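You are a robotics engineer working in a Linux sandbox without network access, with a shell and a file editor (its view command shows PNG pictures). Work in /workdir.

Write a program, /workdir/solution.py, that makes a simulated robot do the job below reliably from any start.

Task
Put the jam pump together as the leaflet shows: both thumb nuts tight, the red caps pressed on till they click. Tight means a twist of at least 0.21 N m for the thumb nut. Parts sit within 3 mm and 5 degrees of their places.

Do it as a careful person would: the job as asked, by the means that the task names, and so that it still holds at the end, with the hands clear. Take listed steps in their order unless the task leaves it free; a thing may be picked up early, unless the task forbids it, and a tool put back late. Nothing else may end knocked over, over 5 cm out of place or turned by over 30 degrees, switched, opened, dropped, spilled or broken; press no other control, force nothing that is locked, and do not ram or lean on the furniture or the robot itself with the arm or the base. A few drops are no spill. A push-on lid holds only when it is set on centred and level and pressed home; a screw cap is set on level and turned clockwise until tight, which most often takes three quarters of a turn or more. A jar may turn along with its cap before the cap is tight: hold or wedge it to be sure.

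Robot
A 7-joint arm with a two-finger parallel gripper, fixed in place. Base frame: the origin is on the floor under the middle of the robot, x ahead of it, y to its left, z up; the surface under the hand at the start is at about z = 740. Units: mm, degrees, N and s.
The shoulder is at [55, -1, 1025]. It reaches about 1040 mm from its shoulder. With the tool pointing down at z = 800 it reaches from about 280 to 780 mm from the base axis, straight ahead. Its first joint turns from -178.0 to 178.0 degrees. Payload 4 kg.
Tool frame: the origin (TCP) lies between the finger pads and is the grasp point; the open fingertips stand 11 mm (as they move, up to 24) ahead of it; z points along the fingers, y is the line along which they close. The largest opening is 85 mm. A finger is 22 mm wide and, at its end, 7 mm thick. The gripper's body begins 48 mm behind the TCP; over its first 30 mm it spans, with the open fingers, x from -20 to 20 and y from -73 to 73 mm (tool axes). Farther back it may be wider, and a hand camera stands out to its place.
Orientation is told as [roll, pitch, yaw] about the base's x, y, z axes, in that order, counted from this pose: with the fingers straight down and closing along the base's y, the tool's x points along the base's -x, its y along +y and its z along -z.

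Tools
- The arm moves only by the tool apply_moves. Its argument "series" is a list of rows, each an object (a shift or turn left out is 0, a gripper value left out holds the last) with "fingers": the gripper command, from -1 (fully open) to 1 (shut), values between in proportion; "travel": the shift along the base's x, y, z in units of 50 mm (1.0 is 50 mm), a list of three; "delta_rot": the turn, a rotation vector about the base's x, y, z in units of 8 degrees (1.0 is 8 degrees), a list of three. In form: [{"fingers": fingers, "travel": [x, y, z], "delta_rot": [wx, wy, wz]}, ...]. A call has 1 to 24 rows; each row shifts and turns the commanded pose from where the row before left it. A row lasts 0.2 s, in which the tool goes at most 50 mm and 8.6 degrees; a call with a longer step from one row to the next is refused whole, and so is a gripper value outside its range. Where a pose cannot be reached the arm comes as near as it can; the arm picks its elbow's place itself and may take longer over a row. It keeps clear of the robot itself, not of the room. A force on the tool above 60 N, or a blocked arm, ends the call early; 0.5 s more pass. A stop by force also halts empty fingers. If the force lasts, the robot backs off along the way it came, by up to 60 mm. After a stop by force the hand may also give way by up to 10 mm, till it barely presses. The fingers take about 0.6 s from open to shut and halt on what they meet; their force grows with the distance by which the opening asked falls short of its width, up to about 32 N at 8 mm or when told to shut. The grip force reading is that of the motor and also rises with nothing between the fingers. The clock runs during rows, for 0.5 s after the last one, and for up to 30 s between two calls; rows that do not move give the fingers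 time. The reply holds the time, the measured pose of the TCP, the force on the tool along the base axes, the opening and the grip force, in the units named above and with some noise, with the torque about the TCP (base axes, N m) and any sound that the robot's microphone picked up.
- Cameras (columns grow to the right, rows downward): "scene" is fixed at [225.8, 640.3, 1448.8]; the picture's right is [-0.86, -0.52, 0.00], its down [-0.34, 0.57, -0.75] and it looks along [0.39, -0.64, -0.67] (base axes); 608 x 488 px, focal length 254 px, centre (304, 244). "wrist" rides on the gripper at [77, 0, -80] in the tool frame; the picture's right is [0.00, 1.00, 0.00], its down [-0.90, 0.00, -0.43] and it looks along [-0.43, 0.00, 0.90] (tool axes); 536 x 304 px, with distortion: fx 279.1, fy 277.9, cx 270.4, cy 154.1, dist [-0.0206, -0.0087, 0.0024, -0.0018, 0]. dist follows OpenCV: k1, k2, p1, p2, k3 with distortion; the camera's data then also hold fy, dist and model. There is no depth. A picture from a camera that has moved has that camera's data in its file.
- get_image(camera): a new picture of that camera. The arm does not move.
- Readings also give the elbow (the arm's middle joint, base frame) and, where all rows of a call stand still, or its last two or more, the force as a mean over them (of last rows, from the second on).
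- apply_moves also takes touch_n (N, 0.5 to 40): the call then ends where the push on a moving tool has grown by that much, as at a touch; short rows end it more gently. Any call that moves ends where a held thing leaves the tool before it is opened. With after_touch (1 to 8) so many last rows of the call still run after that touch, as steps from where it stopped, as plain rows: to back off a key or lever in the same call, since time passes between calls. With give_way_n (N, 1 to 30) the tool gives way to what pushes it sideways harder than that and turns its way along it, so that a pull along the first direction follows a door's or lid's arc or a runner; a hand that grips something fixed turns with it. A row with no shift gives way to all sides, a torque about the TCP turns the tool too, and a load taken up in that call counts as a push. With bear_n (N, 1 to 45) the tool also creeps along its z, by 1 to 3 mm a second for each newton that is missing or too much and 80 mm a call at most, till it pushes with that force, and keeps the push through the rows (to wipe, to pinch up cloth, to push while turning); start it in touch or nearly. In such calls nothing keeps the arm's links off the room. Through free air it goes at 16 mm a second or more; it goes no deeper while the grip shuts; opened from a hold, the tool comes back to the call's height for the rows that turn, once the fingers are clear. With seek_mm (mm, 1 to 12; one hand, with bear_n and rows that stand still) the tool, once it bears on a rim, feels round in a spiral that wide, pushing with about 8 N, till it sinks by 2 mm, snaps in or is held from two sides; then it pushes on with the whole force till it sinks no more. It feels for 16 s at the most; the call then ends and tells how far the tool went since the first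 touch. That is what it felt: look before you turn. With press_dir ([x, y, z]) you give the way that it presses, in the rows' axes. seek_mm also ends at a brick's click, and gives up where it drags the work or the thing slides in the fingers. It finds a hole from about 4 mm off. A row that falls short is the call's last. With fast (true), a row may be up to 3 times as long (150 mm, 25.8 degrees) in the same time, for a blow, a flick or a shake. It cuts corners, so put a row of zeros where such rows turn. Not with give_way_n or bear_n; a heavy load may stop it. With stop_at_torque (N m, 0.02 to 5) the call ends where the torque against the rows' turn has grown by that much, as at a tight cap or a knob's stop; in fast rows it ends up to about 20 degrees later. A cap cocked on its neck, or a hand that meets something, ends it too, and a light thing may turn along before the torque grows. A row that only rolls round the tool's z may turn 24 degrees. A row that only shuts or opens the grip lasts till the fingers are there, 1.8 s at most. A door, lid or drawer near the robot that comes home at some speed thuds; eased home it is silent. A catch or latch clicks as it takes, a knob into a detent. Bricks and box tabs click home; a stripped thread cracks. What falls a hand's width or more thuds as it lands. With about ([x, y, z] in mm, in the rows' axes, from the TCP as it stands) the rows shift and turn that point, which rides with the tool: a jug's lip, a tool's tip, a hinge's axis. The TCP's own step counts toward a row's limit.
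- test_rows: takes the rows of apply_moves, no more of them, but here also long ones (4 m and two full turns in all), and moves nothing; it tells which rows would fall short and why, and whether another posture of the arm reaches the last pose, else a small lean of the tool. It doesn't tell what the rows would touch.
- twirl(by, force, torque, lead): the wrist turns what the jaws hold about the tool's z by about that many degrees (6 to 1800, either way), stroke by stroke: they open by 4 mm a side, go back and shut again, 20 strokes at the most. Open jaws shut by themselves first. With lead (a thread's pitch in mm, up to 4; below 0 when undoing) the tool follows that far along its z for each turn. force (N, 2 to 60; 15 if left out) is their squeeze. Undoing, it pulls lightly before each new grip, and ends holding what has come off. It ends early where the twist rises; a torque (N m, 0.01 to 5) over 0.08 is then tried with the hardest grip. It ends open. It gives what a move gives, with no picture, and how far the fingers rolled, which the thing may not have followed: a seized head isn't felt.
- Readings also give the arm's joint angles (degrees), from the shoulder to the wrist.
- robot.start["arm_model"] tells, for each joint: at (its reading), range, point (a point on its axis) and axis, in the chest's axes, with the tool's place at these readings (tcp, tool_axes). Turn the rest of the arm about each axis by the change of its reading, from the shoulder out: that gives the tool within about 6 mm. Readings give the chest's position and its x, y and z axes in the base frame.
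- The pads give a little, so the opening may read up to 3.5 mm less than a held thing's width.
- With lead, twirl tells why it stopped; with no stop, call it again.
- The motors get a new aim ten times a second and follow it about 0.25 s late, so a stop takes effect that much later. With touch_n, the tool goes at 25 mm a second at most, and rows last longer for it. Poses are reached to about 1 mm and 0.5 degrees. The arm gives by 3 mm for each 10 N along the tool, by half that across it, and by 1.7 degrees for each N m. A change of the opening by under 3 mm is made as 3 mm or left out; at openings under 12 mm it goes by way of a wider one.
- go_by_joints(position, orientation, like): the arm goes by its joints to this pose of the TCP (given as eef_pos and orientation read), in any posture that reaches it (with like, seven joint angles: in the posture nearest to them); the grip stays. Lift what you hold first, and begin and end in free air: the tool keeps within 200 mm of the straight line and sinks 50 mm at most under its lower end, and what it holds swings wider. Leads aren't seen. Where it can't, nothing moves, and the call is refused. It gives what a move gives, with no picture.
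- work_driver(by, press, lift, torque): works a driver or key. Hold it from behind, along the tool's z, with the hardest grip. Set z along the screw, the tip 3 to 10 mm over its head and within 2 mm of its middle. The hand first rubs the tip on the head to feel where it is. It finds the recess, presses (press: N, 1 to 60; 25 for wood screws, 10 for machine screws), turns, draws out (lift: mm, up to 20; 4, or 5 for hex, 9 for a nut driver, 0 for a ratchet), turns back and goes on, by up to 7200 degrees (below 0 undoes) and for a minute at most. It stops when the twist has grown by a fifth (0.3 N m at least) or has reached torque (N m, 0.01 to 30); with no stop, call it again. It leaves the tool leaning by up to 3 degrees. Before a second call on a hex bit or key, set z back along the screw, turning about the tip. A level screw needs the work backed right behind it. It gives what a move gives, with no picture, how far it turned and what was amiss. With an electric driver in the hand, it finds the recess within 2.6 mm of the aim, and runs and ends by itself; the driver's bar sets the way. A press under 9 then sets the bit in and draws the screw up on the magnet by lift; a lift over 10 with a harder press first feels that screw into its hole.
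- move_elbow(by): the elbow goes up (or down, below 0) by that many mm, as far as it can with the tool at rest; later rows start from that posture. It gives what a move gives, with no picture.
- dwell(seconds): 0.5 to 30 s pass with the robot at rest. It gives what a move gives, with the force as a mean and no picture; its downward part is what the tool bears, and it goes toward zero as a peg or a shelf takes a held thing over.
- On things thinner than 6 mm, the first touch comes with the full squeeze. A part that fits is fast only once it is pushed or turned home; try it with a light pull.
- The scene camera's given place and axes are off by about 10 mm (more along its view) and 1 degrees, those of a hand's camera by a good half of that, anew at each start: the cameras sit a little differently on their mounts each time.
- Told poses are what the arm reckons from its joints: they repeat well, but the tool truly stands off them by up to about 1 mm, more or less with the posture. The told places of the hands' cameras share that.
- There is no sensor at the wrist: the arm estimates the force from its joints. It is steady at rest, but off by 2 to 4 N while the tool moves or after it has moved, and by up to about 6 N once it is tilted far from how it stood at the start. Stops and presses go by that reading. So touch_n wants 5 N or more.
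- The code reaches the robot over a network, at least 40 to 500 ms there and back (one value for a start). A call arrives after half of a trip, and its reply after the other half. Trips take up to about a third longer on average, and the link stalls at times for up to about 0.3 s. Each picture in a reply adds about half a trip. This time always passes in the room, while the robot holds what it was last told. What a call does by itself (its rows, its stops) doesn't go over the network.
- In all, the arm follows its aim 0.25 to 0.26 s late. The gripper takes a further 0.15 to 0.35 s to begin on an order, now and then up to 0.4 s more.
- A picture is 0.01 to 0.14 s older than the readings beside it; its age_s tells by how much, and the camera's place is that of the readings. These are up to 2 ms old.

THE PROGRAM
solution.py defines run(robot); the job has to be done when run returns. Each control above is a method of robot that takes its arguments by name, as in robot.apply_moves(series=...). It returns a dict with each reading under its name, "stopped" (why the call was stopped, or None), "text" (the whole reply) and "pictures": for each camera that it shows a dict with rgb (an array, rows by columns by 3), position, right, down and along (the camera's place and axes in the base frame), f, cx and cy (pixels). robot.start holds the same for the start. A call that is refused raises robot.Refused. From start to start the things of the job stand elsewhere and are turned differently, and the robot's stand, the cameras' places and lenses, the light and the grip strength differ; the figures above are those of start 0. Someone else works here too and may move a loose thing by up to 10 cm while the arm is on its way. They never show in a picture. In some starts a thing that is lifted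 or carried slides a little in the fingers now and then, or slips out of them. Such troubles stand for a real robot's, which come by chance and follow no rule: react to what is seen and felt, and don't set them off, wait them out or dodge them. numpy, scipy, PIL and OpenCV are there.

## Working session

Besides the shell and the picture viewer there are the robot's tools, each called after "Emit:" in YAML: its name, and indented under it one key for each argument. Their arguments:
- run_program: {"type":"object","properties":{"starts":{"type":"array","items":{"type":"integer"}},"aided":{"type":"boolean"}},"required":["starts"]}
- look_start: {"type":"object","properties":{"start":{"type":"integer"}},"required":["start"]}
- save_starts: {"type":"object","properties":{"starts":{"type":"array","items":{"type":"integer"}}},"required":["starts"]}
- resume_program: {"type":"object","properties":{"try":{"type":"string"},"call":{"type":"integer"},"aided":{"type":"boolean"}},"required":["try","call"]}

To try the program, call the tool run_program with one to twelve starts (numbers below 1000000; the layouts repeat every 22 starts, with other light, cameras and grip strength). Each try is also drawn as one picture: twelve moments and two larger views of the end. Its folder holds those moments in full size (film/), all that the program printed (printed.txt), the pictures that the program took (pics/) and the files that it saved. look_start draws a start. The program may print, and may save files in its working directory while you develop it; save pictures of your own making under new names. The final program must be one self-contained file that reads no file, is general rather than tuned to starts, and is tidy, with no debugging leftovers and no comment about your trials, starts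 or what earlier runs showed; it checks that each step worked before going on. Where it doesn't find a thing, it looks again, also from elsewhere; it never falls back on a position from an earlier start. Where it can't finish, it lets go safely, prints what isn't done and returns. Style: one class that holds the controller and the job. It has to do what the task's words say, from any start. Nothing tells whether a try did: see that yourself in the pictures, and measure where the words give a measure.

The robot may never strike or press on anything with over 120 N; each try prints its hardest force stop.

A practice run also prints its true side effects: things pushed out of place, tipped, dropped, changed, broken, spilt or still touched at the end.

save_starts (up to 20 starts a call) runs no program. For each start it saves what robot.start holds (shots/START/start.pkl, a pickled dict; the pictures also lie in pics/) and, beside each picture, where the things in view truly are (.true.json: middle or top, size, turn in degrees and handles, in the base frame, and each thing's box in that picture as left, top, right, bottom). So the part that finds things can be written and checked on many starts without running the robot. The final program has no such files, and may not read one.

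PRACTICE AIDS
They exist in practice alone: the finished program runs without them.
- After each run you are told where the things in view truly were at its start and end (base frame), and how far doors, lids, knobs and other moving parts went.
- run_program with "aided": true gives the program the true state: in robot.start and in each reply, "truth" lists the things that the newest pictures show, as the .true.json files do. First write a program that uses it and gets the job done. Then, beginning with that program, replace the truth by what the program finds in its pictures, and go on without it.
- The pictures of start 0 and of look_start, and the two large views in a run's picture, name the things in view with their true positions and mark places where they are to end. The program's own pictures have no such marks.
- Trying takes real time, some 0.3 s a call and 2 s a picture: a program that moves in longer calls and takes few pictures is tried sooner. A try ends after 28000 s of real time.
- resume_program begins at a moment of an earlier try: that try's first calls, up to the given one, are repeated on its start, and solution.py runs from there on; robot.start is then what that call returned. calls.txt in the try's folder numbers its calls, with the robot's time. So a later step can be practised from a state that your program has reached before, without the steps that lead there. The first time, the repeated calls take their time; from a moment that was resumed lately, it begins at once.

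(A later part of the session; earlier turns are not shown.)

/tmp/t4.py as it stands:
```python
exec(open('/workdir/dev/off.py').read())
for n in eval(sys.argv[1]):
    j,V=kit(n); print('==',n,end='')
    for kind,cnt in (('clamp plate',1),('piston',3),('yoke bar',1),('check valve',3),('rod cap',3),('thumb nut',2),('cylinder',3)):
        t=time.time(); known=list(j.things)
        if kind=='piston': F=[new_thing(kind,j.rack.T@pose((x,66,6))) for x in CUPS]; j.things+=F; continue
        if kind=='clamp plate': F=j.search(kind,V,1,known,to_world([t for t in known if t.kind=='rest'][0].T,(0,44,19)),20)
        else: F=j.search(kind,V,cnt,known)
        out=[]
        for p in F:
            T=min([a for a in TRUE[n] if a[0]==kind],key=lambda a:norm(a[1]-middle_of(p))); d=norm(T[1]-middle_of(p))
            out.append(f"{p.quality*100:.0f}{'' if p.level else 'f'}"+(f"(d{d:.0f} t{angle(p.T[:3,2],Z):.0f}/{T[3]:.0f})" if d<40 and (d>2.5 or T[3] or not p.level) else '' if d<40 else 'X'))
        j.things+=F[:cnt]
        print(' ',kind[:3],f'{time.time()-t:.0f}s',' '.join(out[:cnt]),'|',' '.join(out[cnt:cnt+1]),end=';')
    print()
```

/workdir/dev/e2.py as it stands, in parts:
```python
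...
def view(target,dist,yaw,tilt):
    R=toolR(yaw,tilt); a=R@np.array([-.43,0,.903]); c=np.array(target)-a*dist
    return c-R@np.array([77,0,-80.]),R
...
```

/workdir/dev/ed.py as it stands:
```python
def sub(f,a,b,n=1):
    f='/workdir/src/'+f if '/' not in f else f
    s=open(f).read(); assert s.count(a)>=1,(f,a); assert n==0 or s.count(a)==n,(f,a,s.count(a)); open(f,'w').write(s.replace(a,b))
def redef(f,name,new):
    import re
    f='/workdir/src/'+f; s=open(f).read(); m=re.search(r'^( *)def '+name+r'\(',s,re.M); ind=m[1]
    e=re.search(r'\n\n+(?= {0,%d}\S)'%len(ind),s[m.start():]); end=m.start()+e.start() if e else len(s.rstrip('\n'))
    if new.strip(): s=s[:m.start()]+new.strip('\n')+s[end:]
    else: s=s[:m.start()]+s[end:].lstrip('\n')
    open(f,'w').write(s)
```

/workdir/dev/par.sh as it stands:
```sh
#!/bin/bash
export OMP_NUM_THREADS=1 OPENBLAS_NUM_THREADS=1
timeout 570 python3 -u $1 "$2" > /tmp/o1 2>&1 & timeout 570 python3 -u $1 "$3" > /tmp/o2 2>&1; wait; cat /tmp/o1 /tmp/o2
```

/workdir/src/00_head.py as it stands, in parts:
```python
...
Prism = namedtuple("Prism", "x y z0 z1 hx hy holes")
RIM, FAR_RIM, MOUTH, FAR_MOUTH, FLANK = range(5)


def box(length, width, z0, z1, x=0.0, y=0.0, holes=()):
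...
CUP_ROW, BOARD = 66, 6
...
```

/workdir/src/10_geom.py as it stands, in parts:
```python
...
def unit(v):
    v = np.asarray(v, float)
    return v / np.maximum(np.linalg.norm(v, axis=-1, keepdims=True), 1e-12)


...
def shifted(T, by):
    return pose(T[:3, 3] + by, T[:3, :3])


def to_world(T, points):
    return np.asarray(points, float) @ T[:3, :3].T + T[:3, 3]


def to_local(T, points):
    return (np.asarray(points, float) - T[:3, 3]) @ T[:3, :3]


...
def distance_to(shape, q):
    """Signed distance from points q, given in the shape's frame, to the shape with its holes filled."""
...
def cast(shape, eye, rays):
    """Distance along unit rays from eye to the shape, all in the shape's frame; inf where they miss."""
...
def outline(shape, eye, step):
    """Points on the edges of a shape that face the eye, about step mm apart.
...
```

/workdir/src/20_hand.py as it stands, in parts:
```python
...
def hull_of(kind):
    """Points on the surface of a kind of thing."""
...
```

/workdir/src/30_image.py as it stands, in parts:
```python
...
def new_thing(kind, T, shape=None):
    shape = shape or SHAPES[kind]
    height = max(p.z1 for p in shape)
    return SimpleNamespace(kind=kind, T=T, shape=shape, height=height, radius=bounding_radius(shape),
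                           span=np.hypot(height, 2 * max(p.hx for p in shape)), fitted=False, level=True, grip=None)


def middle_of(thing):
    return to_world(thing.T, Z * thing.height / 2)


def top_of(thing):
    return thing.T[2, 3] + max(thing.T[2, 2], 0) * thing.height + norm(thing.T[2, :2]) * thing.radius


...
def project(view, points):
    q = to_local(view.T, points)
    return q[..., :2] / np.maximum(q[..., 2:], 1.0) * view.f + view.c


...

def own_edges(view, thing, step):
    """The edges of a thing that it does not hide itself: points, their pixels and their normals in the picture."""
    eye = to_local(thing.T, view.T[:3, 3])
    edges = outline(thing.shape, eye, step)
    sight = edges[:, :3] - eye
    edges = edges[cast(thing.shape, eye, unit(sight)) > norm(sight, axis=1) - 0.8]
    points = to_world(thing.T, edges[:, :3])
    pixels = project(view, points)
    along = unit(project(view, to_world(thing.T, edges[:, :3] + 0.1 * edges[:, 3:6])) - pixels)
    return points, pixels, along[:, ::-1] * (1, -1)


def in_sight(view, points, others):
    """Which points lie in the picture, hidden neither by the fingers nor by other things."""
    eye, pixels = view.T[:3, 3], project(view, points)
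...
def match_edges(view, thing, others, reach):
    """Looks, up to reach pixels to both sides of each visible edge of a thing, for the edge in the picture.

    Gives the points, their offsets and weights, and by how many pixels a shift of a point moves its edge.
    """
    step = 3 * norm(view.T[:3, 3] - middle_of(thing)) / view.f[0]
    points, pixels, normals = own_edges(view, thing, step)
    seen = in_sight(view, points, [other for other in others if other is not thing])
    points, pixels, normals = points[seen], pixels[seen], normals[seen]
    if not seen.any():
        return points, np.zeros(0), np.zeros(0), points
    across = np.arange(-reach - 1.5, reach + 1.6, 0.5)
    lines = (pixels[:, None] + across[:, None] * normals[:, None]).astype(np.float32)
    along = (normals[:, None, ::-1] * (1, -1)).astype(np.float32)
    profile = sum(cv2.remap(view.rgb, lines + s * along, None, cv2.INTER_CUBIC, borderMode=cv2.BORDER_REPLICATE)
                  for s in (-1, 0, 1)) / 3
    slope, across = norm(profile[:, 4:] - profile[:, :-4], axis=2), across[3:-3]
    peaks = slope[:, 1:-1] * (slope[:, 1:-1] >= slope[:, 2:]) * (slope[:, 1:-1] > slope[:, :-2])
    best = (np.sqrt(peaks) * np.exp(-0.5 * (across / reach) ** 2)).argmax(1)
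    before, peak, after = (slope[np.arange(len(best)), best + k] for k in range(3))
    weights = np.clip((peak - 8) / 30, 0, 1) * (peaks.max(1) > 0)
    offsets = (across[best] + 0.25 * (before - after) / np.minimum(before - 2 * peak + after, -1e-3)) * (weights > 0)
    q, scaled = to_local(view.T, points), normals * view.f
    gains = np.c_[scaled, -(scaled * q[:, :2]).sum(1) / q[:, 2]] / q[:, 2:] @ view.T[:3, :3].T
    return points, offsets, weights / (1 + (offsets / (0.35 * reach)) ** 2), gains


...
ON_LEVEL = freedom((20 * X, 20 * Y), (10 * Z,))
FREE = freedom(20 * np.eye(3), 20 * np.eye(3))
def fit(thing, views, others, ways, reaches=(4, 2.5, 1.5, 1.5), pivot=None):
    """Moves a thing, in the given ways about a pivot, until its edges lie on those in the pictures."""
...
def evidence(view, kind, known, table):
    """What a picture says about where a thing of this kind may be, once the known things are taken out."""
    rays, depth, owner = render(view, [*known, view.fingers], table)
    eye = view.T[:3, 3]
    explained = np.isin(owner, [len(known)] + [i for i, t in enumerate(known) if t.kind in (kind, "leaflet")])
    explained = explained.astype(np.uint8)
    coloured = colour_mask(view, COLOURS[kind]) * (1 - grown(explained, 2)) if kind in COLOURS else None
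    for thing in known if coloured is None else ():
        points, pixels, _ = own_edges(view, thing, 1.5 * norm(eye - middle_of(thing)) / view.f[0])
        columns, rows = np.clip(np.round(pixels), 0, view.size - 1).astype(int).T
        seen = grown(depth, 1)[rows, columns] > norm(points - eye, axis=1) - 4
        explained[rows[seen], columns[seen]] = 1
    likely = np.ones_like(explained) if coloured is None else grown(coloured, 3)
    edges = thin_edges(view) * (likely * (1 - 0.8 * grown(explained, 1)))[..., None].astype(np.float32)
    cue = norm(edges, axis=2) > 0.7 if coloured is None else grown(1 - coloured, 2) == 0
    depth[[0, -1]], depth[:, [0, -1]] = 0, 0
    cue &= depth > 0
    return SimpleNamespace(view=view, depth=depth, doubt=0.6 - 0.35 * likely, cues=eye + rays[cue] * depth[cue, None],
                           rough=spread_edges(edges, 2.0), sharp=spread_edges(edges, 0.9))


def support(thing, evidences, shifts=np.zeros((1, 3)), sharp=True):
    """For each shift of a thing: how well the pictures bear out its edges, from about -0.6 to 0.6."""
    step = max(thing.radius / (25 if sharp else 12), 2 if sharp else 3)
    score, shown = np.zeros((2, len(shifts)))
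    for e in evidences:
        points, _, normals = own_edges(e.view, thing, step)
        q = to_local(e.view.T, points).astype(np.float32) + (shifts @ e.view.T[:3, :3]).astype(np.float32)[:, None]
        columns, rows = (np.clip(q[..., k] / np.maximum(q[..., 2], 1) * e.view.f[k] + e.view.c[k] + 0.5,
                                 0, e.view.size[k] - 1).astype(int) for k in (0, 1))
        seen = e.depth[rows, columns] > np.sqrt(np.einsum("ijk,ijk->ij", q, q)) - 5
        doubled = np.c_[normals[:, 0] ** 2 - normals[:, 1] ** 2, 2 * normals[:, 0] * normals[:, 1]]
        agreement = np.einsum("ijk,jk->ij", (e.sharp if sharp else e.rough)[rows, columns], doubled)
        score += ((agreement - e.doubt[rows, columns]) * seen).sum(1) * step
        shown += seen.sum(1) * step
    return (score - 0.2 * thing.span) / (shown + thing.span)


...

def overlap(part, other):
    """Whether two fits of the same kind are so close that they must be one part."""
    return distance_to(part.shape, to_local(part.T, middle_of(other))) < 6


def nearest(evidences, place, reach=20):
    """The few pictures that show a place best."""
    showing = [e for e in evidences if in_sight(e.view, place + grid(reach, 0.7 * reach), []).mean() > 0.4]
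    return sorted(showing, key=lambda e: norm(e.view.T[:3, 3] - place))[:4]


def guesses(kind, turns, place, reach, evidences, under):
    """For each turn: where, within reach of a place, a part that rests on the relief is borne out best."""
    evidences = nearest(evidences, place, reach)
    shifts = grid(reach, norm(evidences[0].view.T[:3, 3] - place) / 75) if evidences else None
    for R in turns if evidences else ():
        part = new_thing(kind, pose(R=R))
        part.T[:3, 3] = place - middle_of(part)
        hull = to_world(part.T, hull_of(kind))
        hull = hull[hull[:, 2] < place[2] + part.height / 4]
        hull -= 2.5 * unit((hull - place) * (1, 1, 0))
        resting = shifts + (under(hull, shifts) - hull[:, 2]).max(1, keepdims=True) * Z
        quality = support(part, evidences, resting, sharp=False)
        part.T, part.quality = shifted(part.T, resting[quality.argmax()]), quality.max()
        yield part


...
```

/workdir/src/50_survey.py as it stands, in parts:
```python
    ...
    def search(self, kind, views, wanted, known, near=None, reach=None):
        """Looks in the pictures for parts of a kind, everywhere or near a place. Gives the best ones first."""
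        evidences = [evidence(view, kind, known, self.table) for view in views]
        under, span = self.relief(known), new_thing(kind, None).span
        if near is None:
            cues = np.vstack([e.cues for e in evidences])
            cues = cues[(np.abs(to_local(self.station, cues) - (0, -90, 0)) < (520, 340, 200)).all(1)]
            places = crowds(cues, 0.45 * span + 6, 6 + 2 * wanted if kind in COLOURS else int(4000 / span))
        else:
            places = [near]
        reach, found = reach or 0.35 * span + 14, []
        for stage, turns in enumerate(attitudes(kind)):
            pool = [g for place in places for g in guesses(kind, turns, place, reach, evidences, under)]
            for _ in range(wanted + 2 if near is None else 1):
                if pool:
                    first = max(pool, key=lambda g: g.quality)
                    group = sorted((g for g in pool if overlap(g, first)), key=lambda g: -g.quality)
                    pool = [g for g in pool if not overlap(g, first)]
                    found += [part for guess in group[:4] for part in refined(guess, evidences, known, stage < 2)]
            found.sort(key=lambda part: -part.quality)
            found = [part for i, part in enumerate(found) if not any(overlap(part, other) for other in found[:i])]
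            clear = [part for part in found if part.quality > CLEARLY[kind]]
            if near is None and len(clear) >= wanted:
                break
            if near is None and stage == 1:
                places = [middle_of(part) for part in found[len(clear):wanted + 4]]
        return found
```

View /tmp/a.png

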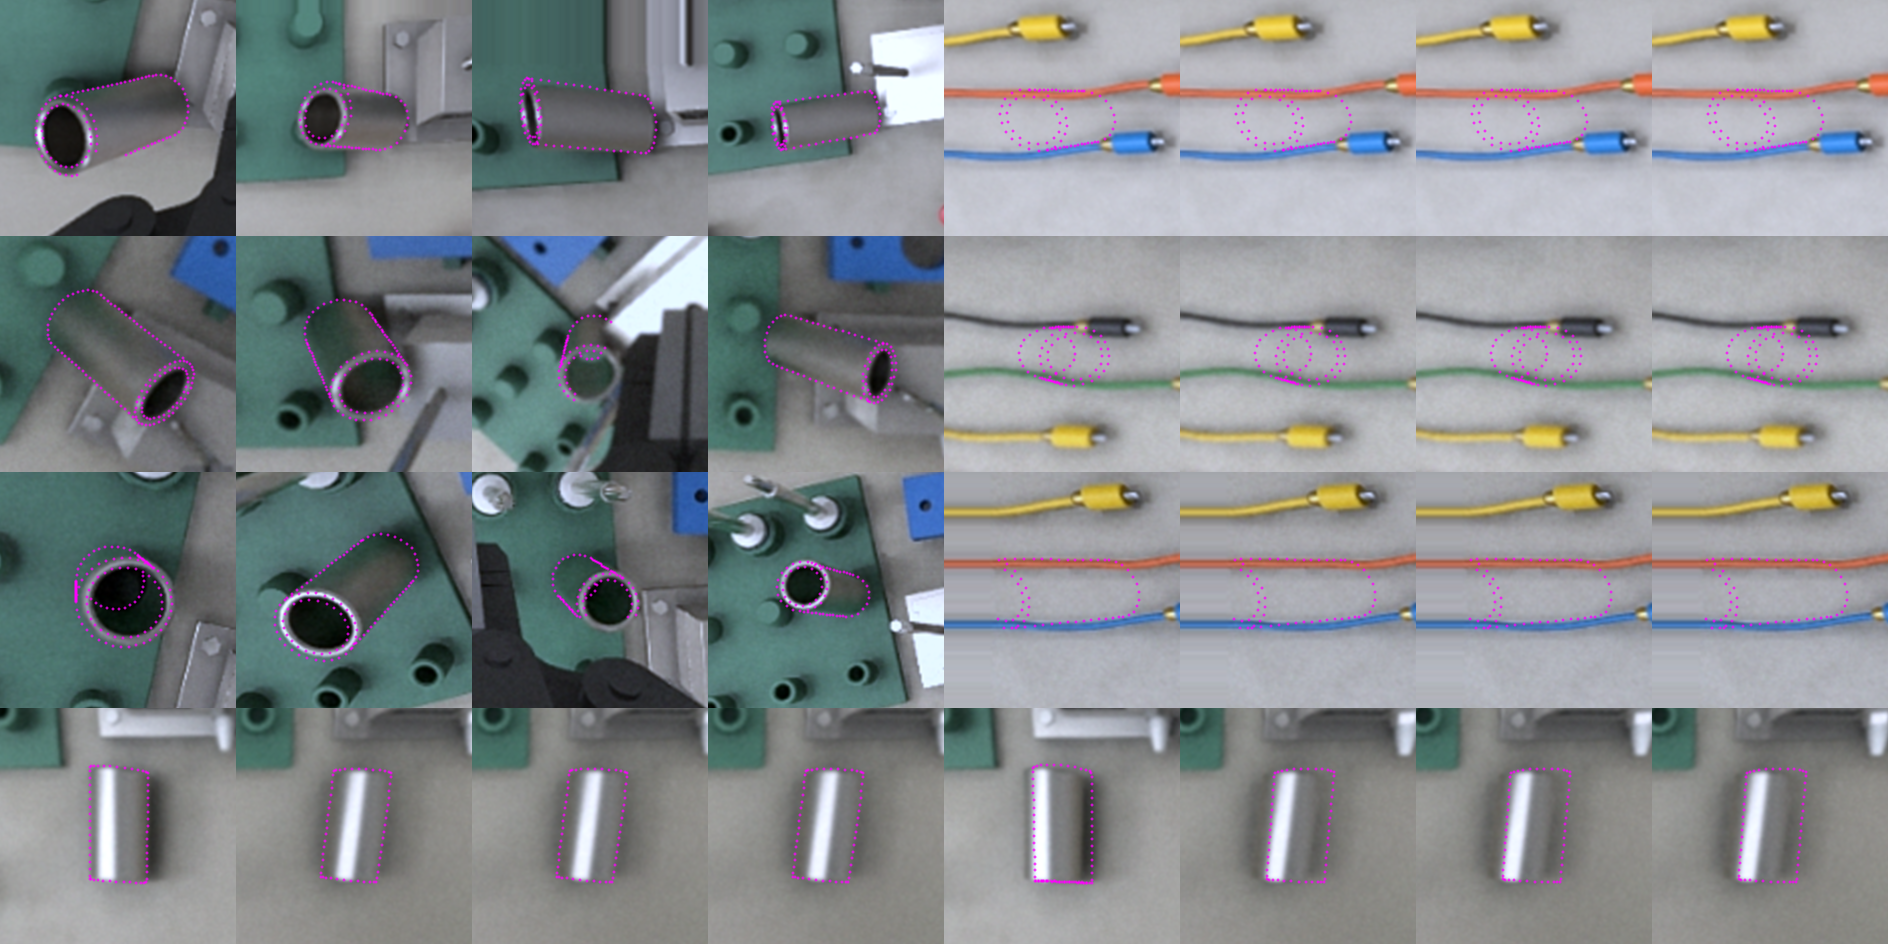

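```bash
cd /workdir && python3 - <<'EOF'
exec(open('/workdir/dev/ed.py').read())
sub('00_head.py','''RIM, FAR_RIM, MOUTH, FAR_MOUTH, FLANK = range(5)
''','''RIM, FAR_RIM, MOUTH, FAR_MOUTH, FLANK = range(5)
EDGE_WEIGHTS = np.array([1.0, 0.7, 1.4, 0.3, 0.7])
''')
redef('30_image.py','own_edges','''
def own_edges(view, thing, step):
    """The edges that a thing does not hide itself: points, pixels, outward normals in the picture and kinds."""
    eye = to_local(thing.T, view.T[:3, 3])
    edges = outline(thing.shape, eye, step)
    sight = edges[:, :3] - eye
    edges = edges[cast(thing.shape, eye, unit(sight)) > norm(sight, axis=1) - 0.8]
    points = to_world(thing.T, edges[:, :3])
    pixels = project(view, points)
    along, outward = (project(view, points + 0.1 * edges[:, k:k + 3] @ thing.T[:3, :3].T) - pixels for k in (3, 6))
    normals = unit(along)[:, ::-1] * (1, -1)
    normals[(normals * outward).sum(1) < 0] *= -1
    return points, pixels, normals, edges[:, 9].astype(int)
''')
sub('30_image.py','''    points, pixels, normals = own_edges(view, thing, step)
    seen = in_sight(view, points, [other for other in others if other is not thing])
    points, pixels, normals = points[seen], pixels[seen], normals[seen]
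''','''    edges = own_edges(view, thing, step)
    seen = in_sight(view, edges[0], [other for other in others if other is not thing])
    points, pixels, normals, kinds = (column[seen] for column in edges)
''')
sub('30_image.py','''    slope, across = norm(profile[:, 4:] - profile[:, :-4], axis=2), across[3:-3]
''','''    rise, across = profile[:, 4:] - profile[:, :-4], across[3:-3]
    slope = norm(rise, axis=2)
    if thing.kind == "cylinder":
        slope[(rise.sum(2) > 0) & np.isin(kinds, (RIM, MOUTH))[:, None]] = 0  # its end is a bright ring
''')
sub('30_image.py','''* (peaks.max(1) > 0)
''','''* (peaks.max(1) > 0) * EDGE_WEIGHTS[kinds]
''')
sub('30_image.py','points, pixels, _ = own_edges','points, pixels, _, _ = own_edges')
sub('30_image.py','points, _, normals = own_edges','points, _, normals, kinds = own_edges')
sub('30_image.py','''        score += ((agreement - e.doubt[rows, columns]) * seen).sum(1) * step
        shown += seen.sum(1) * step
    return (score - 0.2 * thing.span) / (shown + thing.span)
''','''        score += ((agreement - e.doubt[rows, columns]) * seen) @ EDGE_WEIGHTS[kinds] * step / (3.5 * thing.span)
        shown += seen.mean(1)
    return (score - 0.08) / (shown + 0.4)
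''')
sub('30_image.py',', from about -0.6 to 0.6."""','; clutter gives about 0."""')
redef('30_image.py','overlap','''
def overlap(part, other):
    """Whether two fits of the same kind are so close that they must be one part."""
    return distance_to(part.shape, to_local(part.T, np.r_[middle_of(other)[:2], middle_of(part)[2]])) < 6
''')
redef('30_image.py','refined','''
def refined(guess, evidences, known, floors):
    """A guess fitted freely, and fitted as resting level on each floor, which gets the benefit of the doubt."""
    evidences = nearest(evidences, middle_of(guess))
    bottom = bottom_of(guess)
    lifts = {0} | {round(floor - bottom, 1) for floor in floors if abs(floor - bottom) < 10} if floors else set()
    for lift in (None, *lifts):
        part = new_thing(guess.kind, shifted(guess.T, Z * (lift or 0)))
        part.level = lift is not None
        fit(part, [e.view for e in evidences], known, ON_LEVEL if part.level else FREE)
        part.quality = support(part, evidences)[0] + 0.06 * part.level
        yield part
''')
sub('30_image.py','def top_of','''def bottom_of(part):
    return to_world(part.T, hull_of(part.kind))[:, 2].min()


def top_of''')
sub('50_survey.py','''                    found += [part for guess in group[:4] for part in refined(guess, evidences, known, stage < 2)]''','''                    found += [part for guess in group[:4] for part in refined(guess, evidences, known, floors)]''')
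sub('50_survey.py','''            for _ in range(wanted + 2''','''            floors = (self.table, self.table + BOARD) if stage < 2 else ()
            for _ in range(wanted + 2''')
sub('50_survey.py','(520, 340, 200)','(470, 340, 200)')
sub('50_survey.py','place) / 75','place) / 75',0) if False else None
sub('30_image.py','place) / 75','place) / 90')
EOF
dev/par.sh /tmp/t4.py 'range(11)' 'range(11,22)' | sed 's/ cla [0-9]*s \([0-9]*\) |[^;]*;/\1/'
```

```text
== 0 54  yok 6s 49 | -5X;  che 1s 41 30 27 | -23X;  rod 1s 57 55 42 | ;  thu 1s 58 42 | -52X;  cyl 10s 58 36f(d2 t1/0) 27fX | 4fX;
== 1 51  yok 6s 36f(d2 t3/4) | -14X;  che 1s 47 46 40 | -23X;  rod 1s 52 49 43 | ;  thu 1s 59 57 | ;  cyl 2s 62 44 36 | 4X;
== 2 59  yok 6s 43f(d2 t4/4) | -11X;  che 1s 44 44 43 | -16X;  rod 1s 54 50 48 | -26f(d17 t22/0);  thu 1s 61 57 | ;  cyl 2s 59 49 49f(d3 t1/0) | -0X;
== 3 58  yok 7s 44 | -15X;  che 2s 40 34 28(d1 t90/91) | -10X;  rod 1s 61 49 48 | ;  thu 1s 58 55X | ;  cyl 9s 47 43 34(d1 t90/90) | 12fX;
== 4 36  yok 7s 35f(d2 t3/4) | -12X;  che 1s 40 30 28 | -18X;  rod 1s 55 44 40 | ;  thu 1s 55X 34 | ;  cyl 12s 38 31f(d1 t1/0) 12fX | 12X;
== 5 58  yok 7s 41(d3 t0/3) | -11X;  che 1s 47 47 40 | -22X;  rod 1s 58 52 51 | ;  thu 1s 44 35 | -52X;  cyl 1s 60 54 41 | 2X;
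== 6 62  yok 7s 54 | -7X;  che 1s 47 45 44 | -21X;  rod 1s 58 55 49 | ;  thu 1s 57 53 | -50(d26 t0/0);  cyl 1s 50f(d5 t1/0) 50f(d5 t1/0) 46 | 2X;
== 7 58  yok 6s 36f(d18 t9/0) | -7X;  che 1s 49 47 40 | -18X;  rod 1s 54 46 43 | ;  thu 1s 55 46X | -33X;  cyl 2s 63 56 54 | -4X;
== 8 52  yok 7s 38f(d2 t4/5) | -10X;  che 1s 44 40 35 | -23X;  rod 1s 57 50 50 | ;  thu 1s 55 42 | -38X;  cyl 2s 58 46 40 | -7X;
== 9 50  yok 7s 50f(d2 t4/4) | -10X;  che 1s 50 48 44 | -20X;  rod 1s 59 58 52 | ;  thu 1s 66 46X | ;  cyl 2s 57 40 37 | -1fX;
== 10 55  yok 7s 56 | -11X;  che 1s 47 38(d3 t0/0) 38 | -19X;  rod 1s 62 59 42 | ;  thu 1s 56 56 | ;  cyl 2s 57 57f(d3 t1/0) 37f(d3 t1/0) | 0X;
== 11 50  yok 8s 47f(d1 t17/17) | -10X;  che 1s 44 42 41 | -21X;  rod 1s 59 53 52 | ;  thu 1s 57X 48 | -29X;  cyl 9s 54 39 30(d2 t90/90) | 26fX;
== 12 41  yok 7s 39 | -13X;  che 1s 45 40 38 | -17X;  rod 1s 49 46 38f(d6 t11/0) | ;  thu 1s 51 24 | -67X;  cyl 2s 44 43 39 | 2X;
== 13 54  yok 7s 39f(d2 t3/3) | -8X;  che 1s 43 41 41(d3 t0/0) | -19X;  rod 1s 55(d3 t0/0) 54(d3 t0/0) 44(d3 t0/0) | ;  thu 1s 52f(d0 t9/0) 39 | ;  cyl 2s 53 44 37(d4 t0/0) | 1X;
== 14 48  yok 7s 55 | -14X;  che 1s 46 41 39(d3 t0/0) | -17X;  rod 1s 60 57 44f(d1 t4/0) | ;  thu 1s 57 44X | ;  cyl 2s 44 40 33 | -2X;
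== 15 55  yok 7s 45f(d0 t5/5) | -11X;  che 1s 46 37 37 | -23X;  rod 1s 58 56 55 | ;  thu 1s 61 57 | ;  cyl 9s 56 35(d1 t90/90) 15X | 7f(d13 t0/0);
== 16 41  yok 7s 38f(d2 t12/0) | -17X;  che 1s 43 41 31 | -15X;  rod 1s 55 54 33 | ;  thu 1s 55 30 | ;  cyl 2s 46 39 34 | -2X;
== 17 56  yok 7s 27(d5 t0/5) | -14X;  che 1s 41 40 37 | -16X;  rod 1s 53 52f(d0 t3/0) 40 | ;  thu 1s 55X 54 | ;  cyl 10s 62 50 20(d1 t90/90) | 10X;
== 18 34  yok 8s 44 | -12X;  che 1s 40 37 33 | -17X;  rod 2s 48 38 35(d1 t180/180) | ;  thu 3s 43 32f(d1 t51/52) | -41(d24 t90/0);  cyl 13s 46 14(d1 t90/90) 14(d1 t90/90) | 12X;
== 19 55  yok 8s 47 | -14X;  che 3s 46 45 25 | -2fX;  rod 3s 42f(d1 t19/23) 40(d1 t90/97) 30f(d2 t17/23) | ;  thu 1s 63X 62 | -44X;  cyl 9s 42 39 26(d2 t90/90) | 23fX;
== 20 47  yok 7s 54 | -4X;  che 2s 44 38 31(d2 t90/91) | -16X;  rod 1s 60 57 57 | ;  thu 1s 57X 49 | ;  cyl 2s 50 48 39 | 2X;
== 21 54  yok 7s 45f(d1 t4/4) | -10X;  che 4s 46 44 24(d1 t90/91) | -2fX;  rod 1s 58 50 47 | ;  thu 1s 63 50X | ;  cyl 2s 50 42 41 | -3X;
```

```bash
cd /workdir; ls; wc -l src/* dev/*; cat src/00_head.py src/10_geom.py src/20_hand.py
```

```text
__pycache__
dev
pics
runs
shots
solution.py
src
start0
      60 src/00_head.py
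     179 src/10_geom.py
      45 src/20_hand.py
     320 src/30_image.py
     218 src/40_motion.py
     125 src/50_survey.py
      36 dev/base.py
       4 dev/build.sh
      14 dev/cal0.py
      17 dev/cal1.py
      19 dev/cal2.py
  219248 dev/cal5.pkl
       8 dev/e1.py
      17 dev/e2.py
      23 dev/e3.py
      10 dev/ed.py
      26 dev/fake.py
      39 dev/harness.py
       9 dev/hist.py
      67 dev/j_mech.py
      69 dev/j_nut.py
      13 dev/j_survey.py
     127 dev/lib0.py
      10 dev/list.py
     441 dev/list.txt
       9 dev/mont.py
      44 dev/off.py
       3 dev/par.sh
       3 dev/sel.sh
      12 dev/show.py
      28 dev/tri.py
     420 dev/true.pkl
    2731 dev/v.png
   17949 dev/v2.png
   11038 dev/w_a.png
   11101 dev/w_b.png
  264482 total
"""Puts the jam pump together in the order of its leaflet.

The hand camera is calibrated on the kit itself. Every thing is a small solid model whose edges are
fitted to the pictures; grasps and paths are planned against these models. Units: mm, degrees, N.
"""
from collections import namedtuple
from functools import cache
from itertools import product
from types import SimpleNamespace

import cv2
import numpy as np
from numpy.linalg import inv, norm
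from scipy.spatial import KDTree
from scipy.spatial.transform import Rotation

X, Y, Z = np.eye(3)
FINGERS_DOWN = np.diag([-1.0, 1.0, -1.0])
WIDEST = 85.0

# A shape is a list of prisms along its z; hy is None for a round one; holes are (x, y, radius).
Prism = namedtuple("Prism", "x y z0 z1 hx hy holes")
RIM, FAR_RIM, MOUTH, FAR_MOUTH, FLANK = range(5)
EDGE_WEIGHTS = np.array([1.0, 0.7, 1.4, 0.3, 0.7])


def box(length, width, z0, z1, x=0.0, y=0.0, holes=()):
    return Prism(x, y, z0, z1, length / 2, width / 2, tuple((at, 0.0, d / 2) for at, d in holes))


def rod(diameter, z0, z1, x=0.0, y=0.0, bore=0.0):
    return Prism(x, y, z0, z1, diameter / 2, None, ((x, y, bore / 2),) if bore else ())


PORTS, STUDS, CUPS = (-50, 0, 50), (-98, 98), (-60, 0, 60)
CUP_ROW, BOARD = 66, 6
SHAPES = {
    "body": [box(268, 80, 0, BOARD), box(228, 56, BOARD, 46, holes=[(x, 12.5) for x in PORTS])]
            + [rod(7.8, 46, 140, x) for x in STUDS] + [box(14, 23, 17, 31, x, -39.5) for x in PORTS]
            + [rod(11, BOARD, 9, x, y) for x in (-124, 124) for y in (-31, 31)],
    "rack": [box(176, 200, 0, BOARD)] + [rod(38, BOARD, 21.5, x, CUP_ROW, 29.8) for x in CUPS]
            + [rod(21, BOARD, 24, x, -68, 12.2) for x in CUPS] + [rod(25, BOARD, 23, x, -2) for x in CUPS],
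    "mat": [box(150, 200, 0, BOARD)],
    "rest": [box(10, 160, 0, 14, x) for x in (-75, 75)] + [box(140, 24, 0, 4)],
    "leaflet": [box(421, 298, -2, 0, y=149)],
    "seat plate": [box(227.7, 51.7, 0, 10, holes=[(x, 37.5) for x in PORTS] + [(x, 9.5) for x in STUDS])],
    "clamp plate": [box(228, 48, 0, 10, holes=[(x, 13.5) for x in PORTS] + [(x, 9.4) for x in STUDS])],
    "yoke bar": [box(128, 24, 0, 12, holes=[(x, 9.4) for x in PORTS])],
    "check valve": [rod(10.8, 0, 16), rod(22.8, 16, 27.7)],
    "cylinder": [rod(35.7, 0, 70, bore=28.3)],
    "piston": [rod(26.7, 0, 21), rod(11.8, 21, 91), rod(7.7, 91, 112.5)],
    "thumb nut": [rod(17, 0, 7, bore=8.3), rod(29.4, 7, 20, bore=8.3)],
    "rod cap": [rod(18.5, 0, 16.5), rod(8.2, 0, 1)],
}
COLOURS = {"seat plate": "blue", "check valve": "orange", "thumb nut": "brass", "yoke bar": "black",
           "rod cap": "red", "rack": "green", "mat": "green", "rest": "green"}
# How well the pictures bear out the edges of a part that is seen clearly.
CLEARLY = {"seat plate": 0.25, "check valve": 0.25, "cylinder": 0.15, "piston": 0.05, "clamp plate": 0.18,
           "thumb nut": 0.22, "yoke bar": 0.25, "rod cap": 0.3}
HUES = {"red": (-13, 17), "orange": (28, 24), "brass": (83, 27), "green": (168, 23), "blue": (220, 20)}


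# ---------------------------------------------------------------- geometry

def unit(v):
    v = np.asarray(v, float)
    return v / np.maximum(np.linalg.norm(v, axis=-1, keepdims=True), 1e-12)


def turn(axis, degrees):
    """Rotation matrix about an axis."""
    return Rotation.from_rotvec(unit(axis) * np.radians(degrees)).as_matrix()


def turn_between(a, b):
    """The smallest rotation that takes direction a to direction b."""
    axis = np.cross(a, b)
    if np.linalg.norm(axis) < 1e-9:
        axis = np.cross(a, X if abs(a[0]) < 0.9 else Y)
    return turn(axis, angle(a, b))


def rotvec(R):
    return Rotation.from_matrix(R).as_rotvec(degrees=True)


def angle(a, b):
    return np.degrees(np.arccos(np.clip((unit(a) * unit(b)).sum(-1), -1, 1)))


def wrap(degrees):
    return (degrees + 180) % 360 - 180


def heading(v):
    return np.degrees(np.arctan2(v[..., 1], v[..., 0]))


def pose(p=(0, 0, 0), R=None):
    T = np.eye(4)
    T[:3, 3] = p
    if R is not None:
        T[:3, :3] = R
    return T


def shifted(T, by):
    return pose(T[:3, 3] + by, T[:3, :3])


def to_world(T, points):
    return np.asarray(points, float) @ T[:3, :3].T + T[:3, 3]


def to_local(T, points):
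    return (np.asarray(points, float) - T[:3, 3]) @ T[:3, :3]


def nudged(T, twist):
    """T shifted by twist[:3] and turned about its own origin by twist[3:] (radians)."""
    return pose(T[:3, 3] + twist[:3], Rotation.from_rotvec(twist[3:]).as_matrix() @ T[:3, :3])


def between(A, B, mm, degrees):
    """Poses on the straight way from A to B (B included) in steps of at most mm and degrees."""
    twist = np.r_[B[:3, 3] - A[:3, 3], np.radians(rotvec(B[:3, :3] @ A[:3, :3].T))]
    n = int(np.ceil(max(norm(twist[:3]) / mm, np.degrees(norm(twist[3:])) / degrees, 1e-6)))
    return [nudged(A, twist * (i + 1) / n) for i in range(n)]


def grid(radius, step):
    """Level shifts that fill a circle."""
    ticks = np.arange(-int(radius / step), int(radius / step) + 1) * step
    return np.array([(x, y, 0.0) for x, y in product(ticks, ticks) if np.hypot(x, y) <= radius])


def bounding_radius(shape):
    return max(np.hypot(np.hypot(abs(p.x) + p.hx, abs(p.y) + (p.hy or 0)), max(-p.z0, p.z1)) for p in shape)


def distance_to(shape, q):
    """Signed distance from points q, given in the shape's frame, to the shape with its holes filled."""
    best = np.full(q.shape[:-1], np.inf)
    for p in shape:
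        x, y = np.abs(q[..., 0] - p.x), np.abs(q[..., 1] - p.y)
        if p.hy is None:
            side = np.hypot(x, y) - p.hx
        else:
            x, y = x - p.hx, y - p.hy
            side = np.hypot(np.maximum(x, 0), np.maximum(y, 0)) + np.minimum(np.maximum(x, y), 0)
        end = np.maximum(p.z0 - q[..., 2], q[..., 2] - p.z1)
        outside = np.hypot(np.maximum(side, 0), np.maximum(end, 0))
        best = np.minimum(best, outside + np.minimum(np.maximum(side, end), 0))
    return best


def cast(shape, eye, rays):
    """Distance along unit rays from eye to the shape, all in the shape's frame; inf where they miss."""
    rays = np.where(np.abs(rays) < 1e-9, 1e-9, rays)
    flat = rays[:, 0] ** 2 + rays[:, 1] ** 2

    def slab(axis, low, high):
        a, b = (low - eye[axis]) / rays[:, axis], (high - eye[axis]) / rays[:, axis]
        return np.minimum(a, b), np.maximum(a, b)

    def disc(x, y, r):
        dx, dy = eye[0] - x, eye[1] - y
        middle = -(dx * rays[:, 0] + dy * rays[:, 1]) / flat
        square = middle ** 2 - (dx * dx + dy * dy - r * r) / flat
        half = np.where(square > 0, np.sqrt(np.abs(square)), -1.0)
        return middle - half, middle + half

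    best = np.full(len(rays), np.inf)
    for p in shape:
        spans = [slab(2, p.z0, p.z1)]
        if p.hy is None:
            spans.append(disc(p.x, p.y, p.hx))
        else:
            spans += [slab(0, p.x - p.hx, p.x + p.hx), slab(1, p.y - p.hy, p.y + p.hy)]
        enter, leave = np.max([s[0] for s in spans], 0), np.min([s[1] for s in spans], 0)
        for hole in p.holes:
            a, b = disc(*hole)
            enter = np.where((a < enter) & (enter < b), b, enter)
        best = np.where((enter < leave) & (enter > 0), np.minimum(best, enter), best)
    return best


def outline(shape, eye, step):
    """Points on the edges of a shape that face the eye, about step mm apart.

    Columns: point (0:3), tangent (3:6), way out of the material (6:9), kind of edge (9), prism (10).
    """
    rows = []

    def add(points, tangents, outward, kind, index):
        block = np.empty((len(points), 11))
        block[:, 0:3], block[:, 3:6], block[:, 6:9], block[:, 9:] = points, tangents, outward, (kind, index)
        rows.append(block)

    def spread(half):
        n = max(2, int(2 * half / step))
        return ((np.arange(n) + 0.5) / n * 2 - 1) * half

    def circle(x, y, r):
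        a = np.linspace(0, 2 * np.pi, max(12, int(2 * np.pi * r / step)), endpoint=False)
        out = np.c_[np.cos(a), np.sin(a), 0 * a]
        return out * r + (x, y, 0), out

    for index, p in enumerate(shape):
        centre = np.array([p.x, p.y, 0.0])
        if p.hy is None:
            contours = [(*circle(p.x, p.y, p.hx), RIM)]
            toward = (eye - centre) * (1, 1, 0)
            graze = np.degrees(np.arccos(min(1.0, p.hx / max(norm(toward), 1e-6))))
            grazing = [turn(Z, s * graze) @ unit(toward) for s in (1, -1)] if graze > 10 else []
            uprights = [(centre + out * p.hx, out) for out in grazing]
        else:
            contours = []
            for out, half, along in ((X, p.hx, p.hy), (-X, p.hx, p.hy), (Y, p.hy, p.hx), (-Y, p.hy, p.hx)):
                points = centre + out * half + spread(along)[:, None] * np.array([-out[1], out[0], 0])
                contours.append((points, np.tile(out, (len(points), 1)), RIM))
            corners = [(centre + (sx * p.hx, sy * p.hy, 0), np.array([sx, sy, 0.0]))
                       for sx in (1, -1) for sy in (1, -1)]
            uprights = [(c, out) for c, out in corners if ((eye - c) * out).max() > 0]
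        for hole in p.holes:
            points, out = circle(*hole)
            contours.append((points, -out, MOUTH))
        for points, out, kind in contours:
            tangents = np.c_[-out[:, 1], out[:, 0], out[:, 2]]
            wall_seen = ((eye - points) * out).sum(1) > 0
            for z, sign in ((p.z1, 1), (p.z0, -1)):
                if (eye[2] - z) * sign > 0:
                    add(points + z * Z, tangents, out, kind, index)
                else:
                    add(points[wall_seen] + z * Z, tangents[wall_seen], sign * Z, kind + 1, index)
        heights = ((p.z0 + p.z1) / 2 + spread((p.z1 - p.z0) / 2))[:, None] * Z
        for foot, out in uprights:
            add(foot + heights, Z, out, FLANK, index)
    return np.vstack(rows)


# ---------------------------------------------------------------- the hand

def fingertip(gap):
    """How far the fingertips stand ahead of the TCP at this opening; they swing on a link."""
    return np.sqrt(57.5 ** 2 - (37 - (WIDEST - gap) / 2) ** 2) - 33.2


def hand_spheres(gap):
    """Spheres (x, y, z, radius) that fill fingers, gripper, camera and wrist, in the tool frame."""
    tip, pad = fingertip(gap), gap / 2
    finger = [(x, pad + 3.5, tip - 3.5 - z, 3.5) for x in (-7.5, -2.5, 2.5, 7.5) for z in range(0, 31, 6)]
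    finger += [(x, pad + 8.5, tip - z, 5) for x in (-3, 3) for z in (11, 19, 27, 35)]
    finger += [(x, pad + y, tip - z, 9) for x in (-9, 0, 9) for y, z in ((8, 46), (20, 49))]
    for x, k in product((-9, 9), (0, 0.33, 0.67, 1)):
        finger.append((x, (1 - k) * (pad + 21) + k * 58, (1 - k) * (tip - 54) - k * (66 + gap / 4), 10))
        finger.append((x, (1 - k) * (pad + 6) + k * 13, (1 - k) * (tip - 50) - k * 80, 9))
    body = [(0, -15, -68, 20), (0, 15, -68, 20), (0, 0, -112, 40), (0, 0, -140, 42), (84, 0, -93, 21),
            (55, 0, -110, 11), (-44, 0, -97, 21), (-44, 0, -115, 21), (0, 0, -185, 72)]
    body += [(0, 0, z, 50) for z in (-230, -270, -310)]
    return np.array(finger + [(x, -y, z, r) for x, y, z, r in finger] + body, float)


def finger_shape(gap):
    """What the fingers hide from the hand camera, with a little to spare, in the tool frame."""
    tip, pad = fingertip(gap), gap / 2
    return [prism for s in (1, -1) for prism in (
        box(24, 9.5, tip - 38, tip + 1.5, y=s * (pad + 3.5)), box(19, 9, tip - 38, tip - 2, y=s * (pad + 12)),
        box(40, 18, tip - 75, tip - 38, y=s * (pad + 7)), box(30, 20, tip - 75, tip - 41, y=s * (pad + 23)),
        box(30, 40, -90, tip - 52, y=s * (pad + 30)))]


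@cache
def hull_of(kind):
    """Points on the surface of a kind of thing."""
    points = []
    for p in SHAPES[kind]:
        if p.hy is None:
            around = [(p.hx * np.cos(a), p.hx * np.sin(a)) for a in np.arange(12) * np.pi / 6]
        else:
            around = product(np.linspace(-p.hx, p.hx, int(p.hx / 4.5) + 2), (-p.hy, 0, p.hy))
        levels = np.linspace(p.z0, p.z1, int((p.z1 - p.z0) / 14) + 2)
        points += [(p.x + x, p.y + y, z) for (x, y), z in product(around, levels)]
    return np.array(points)
```

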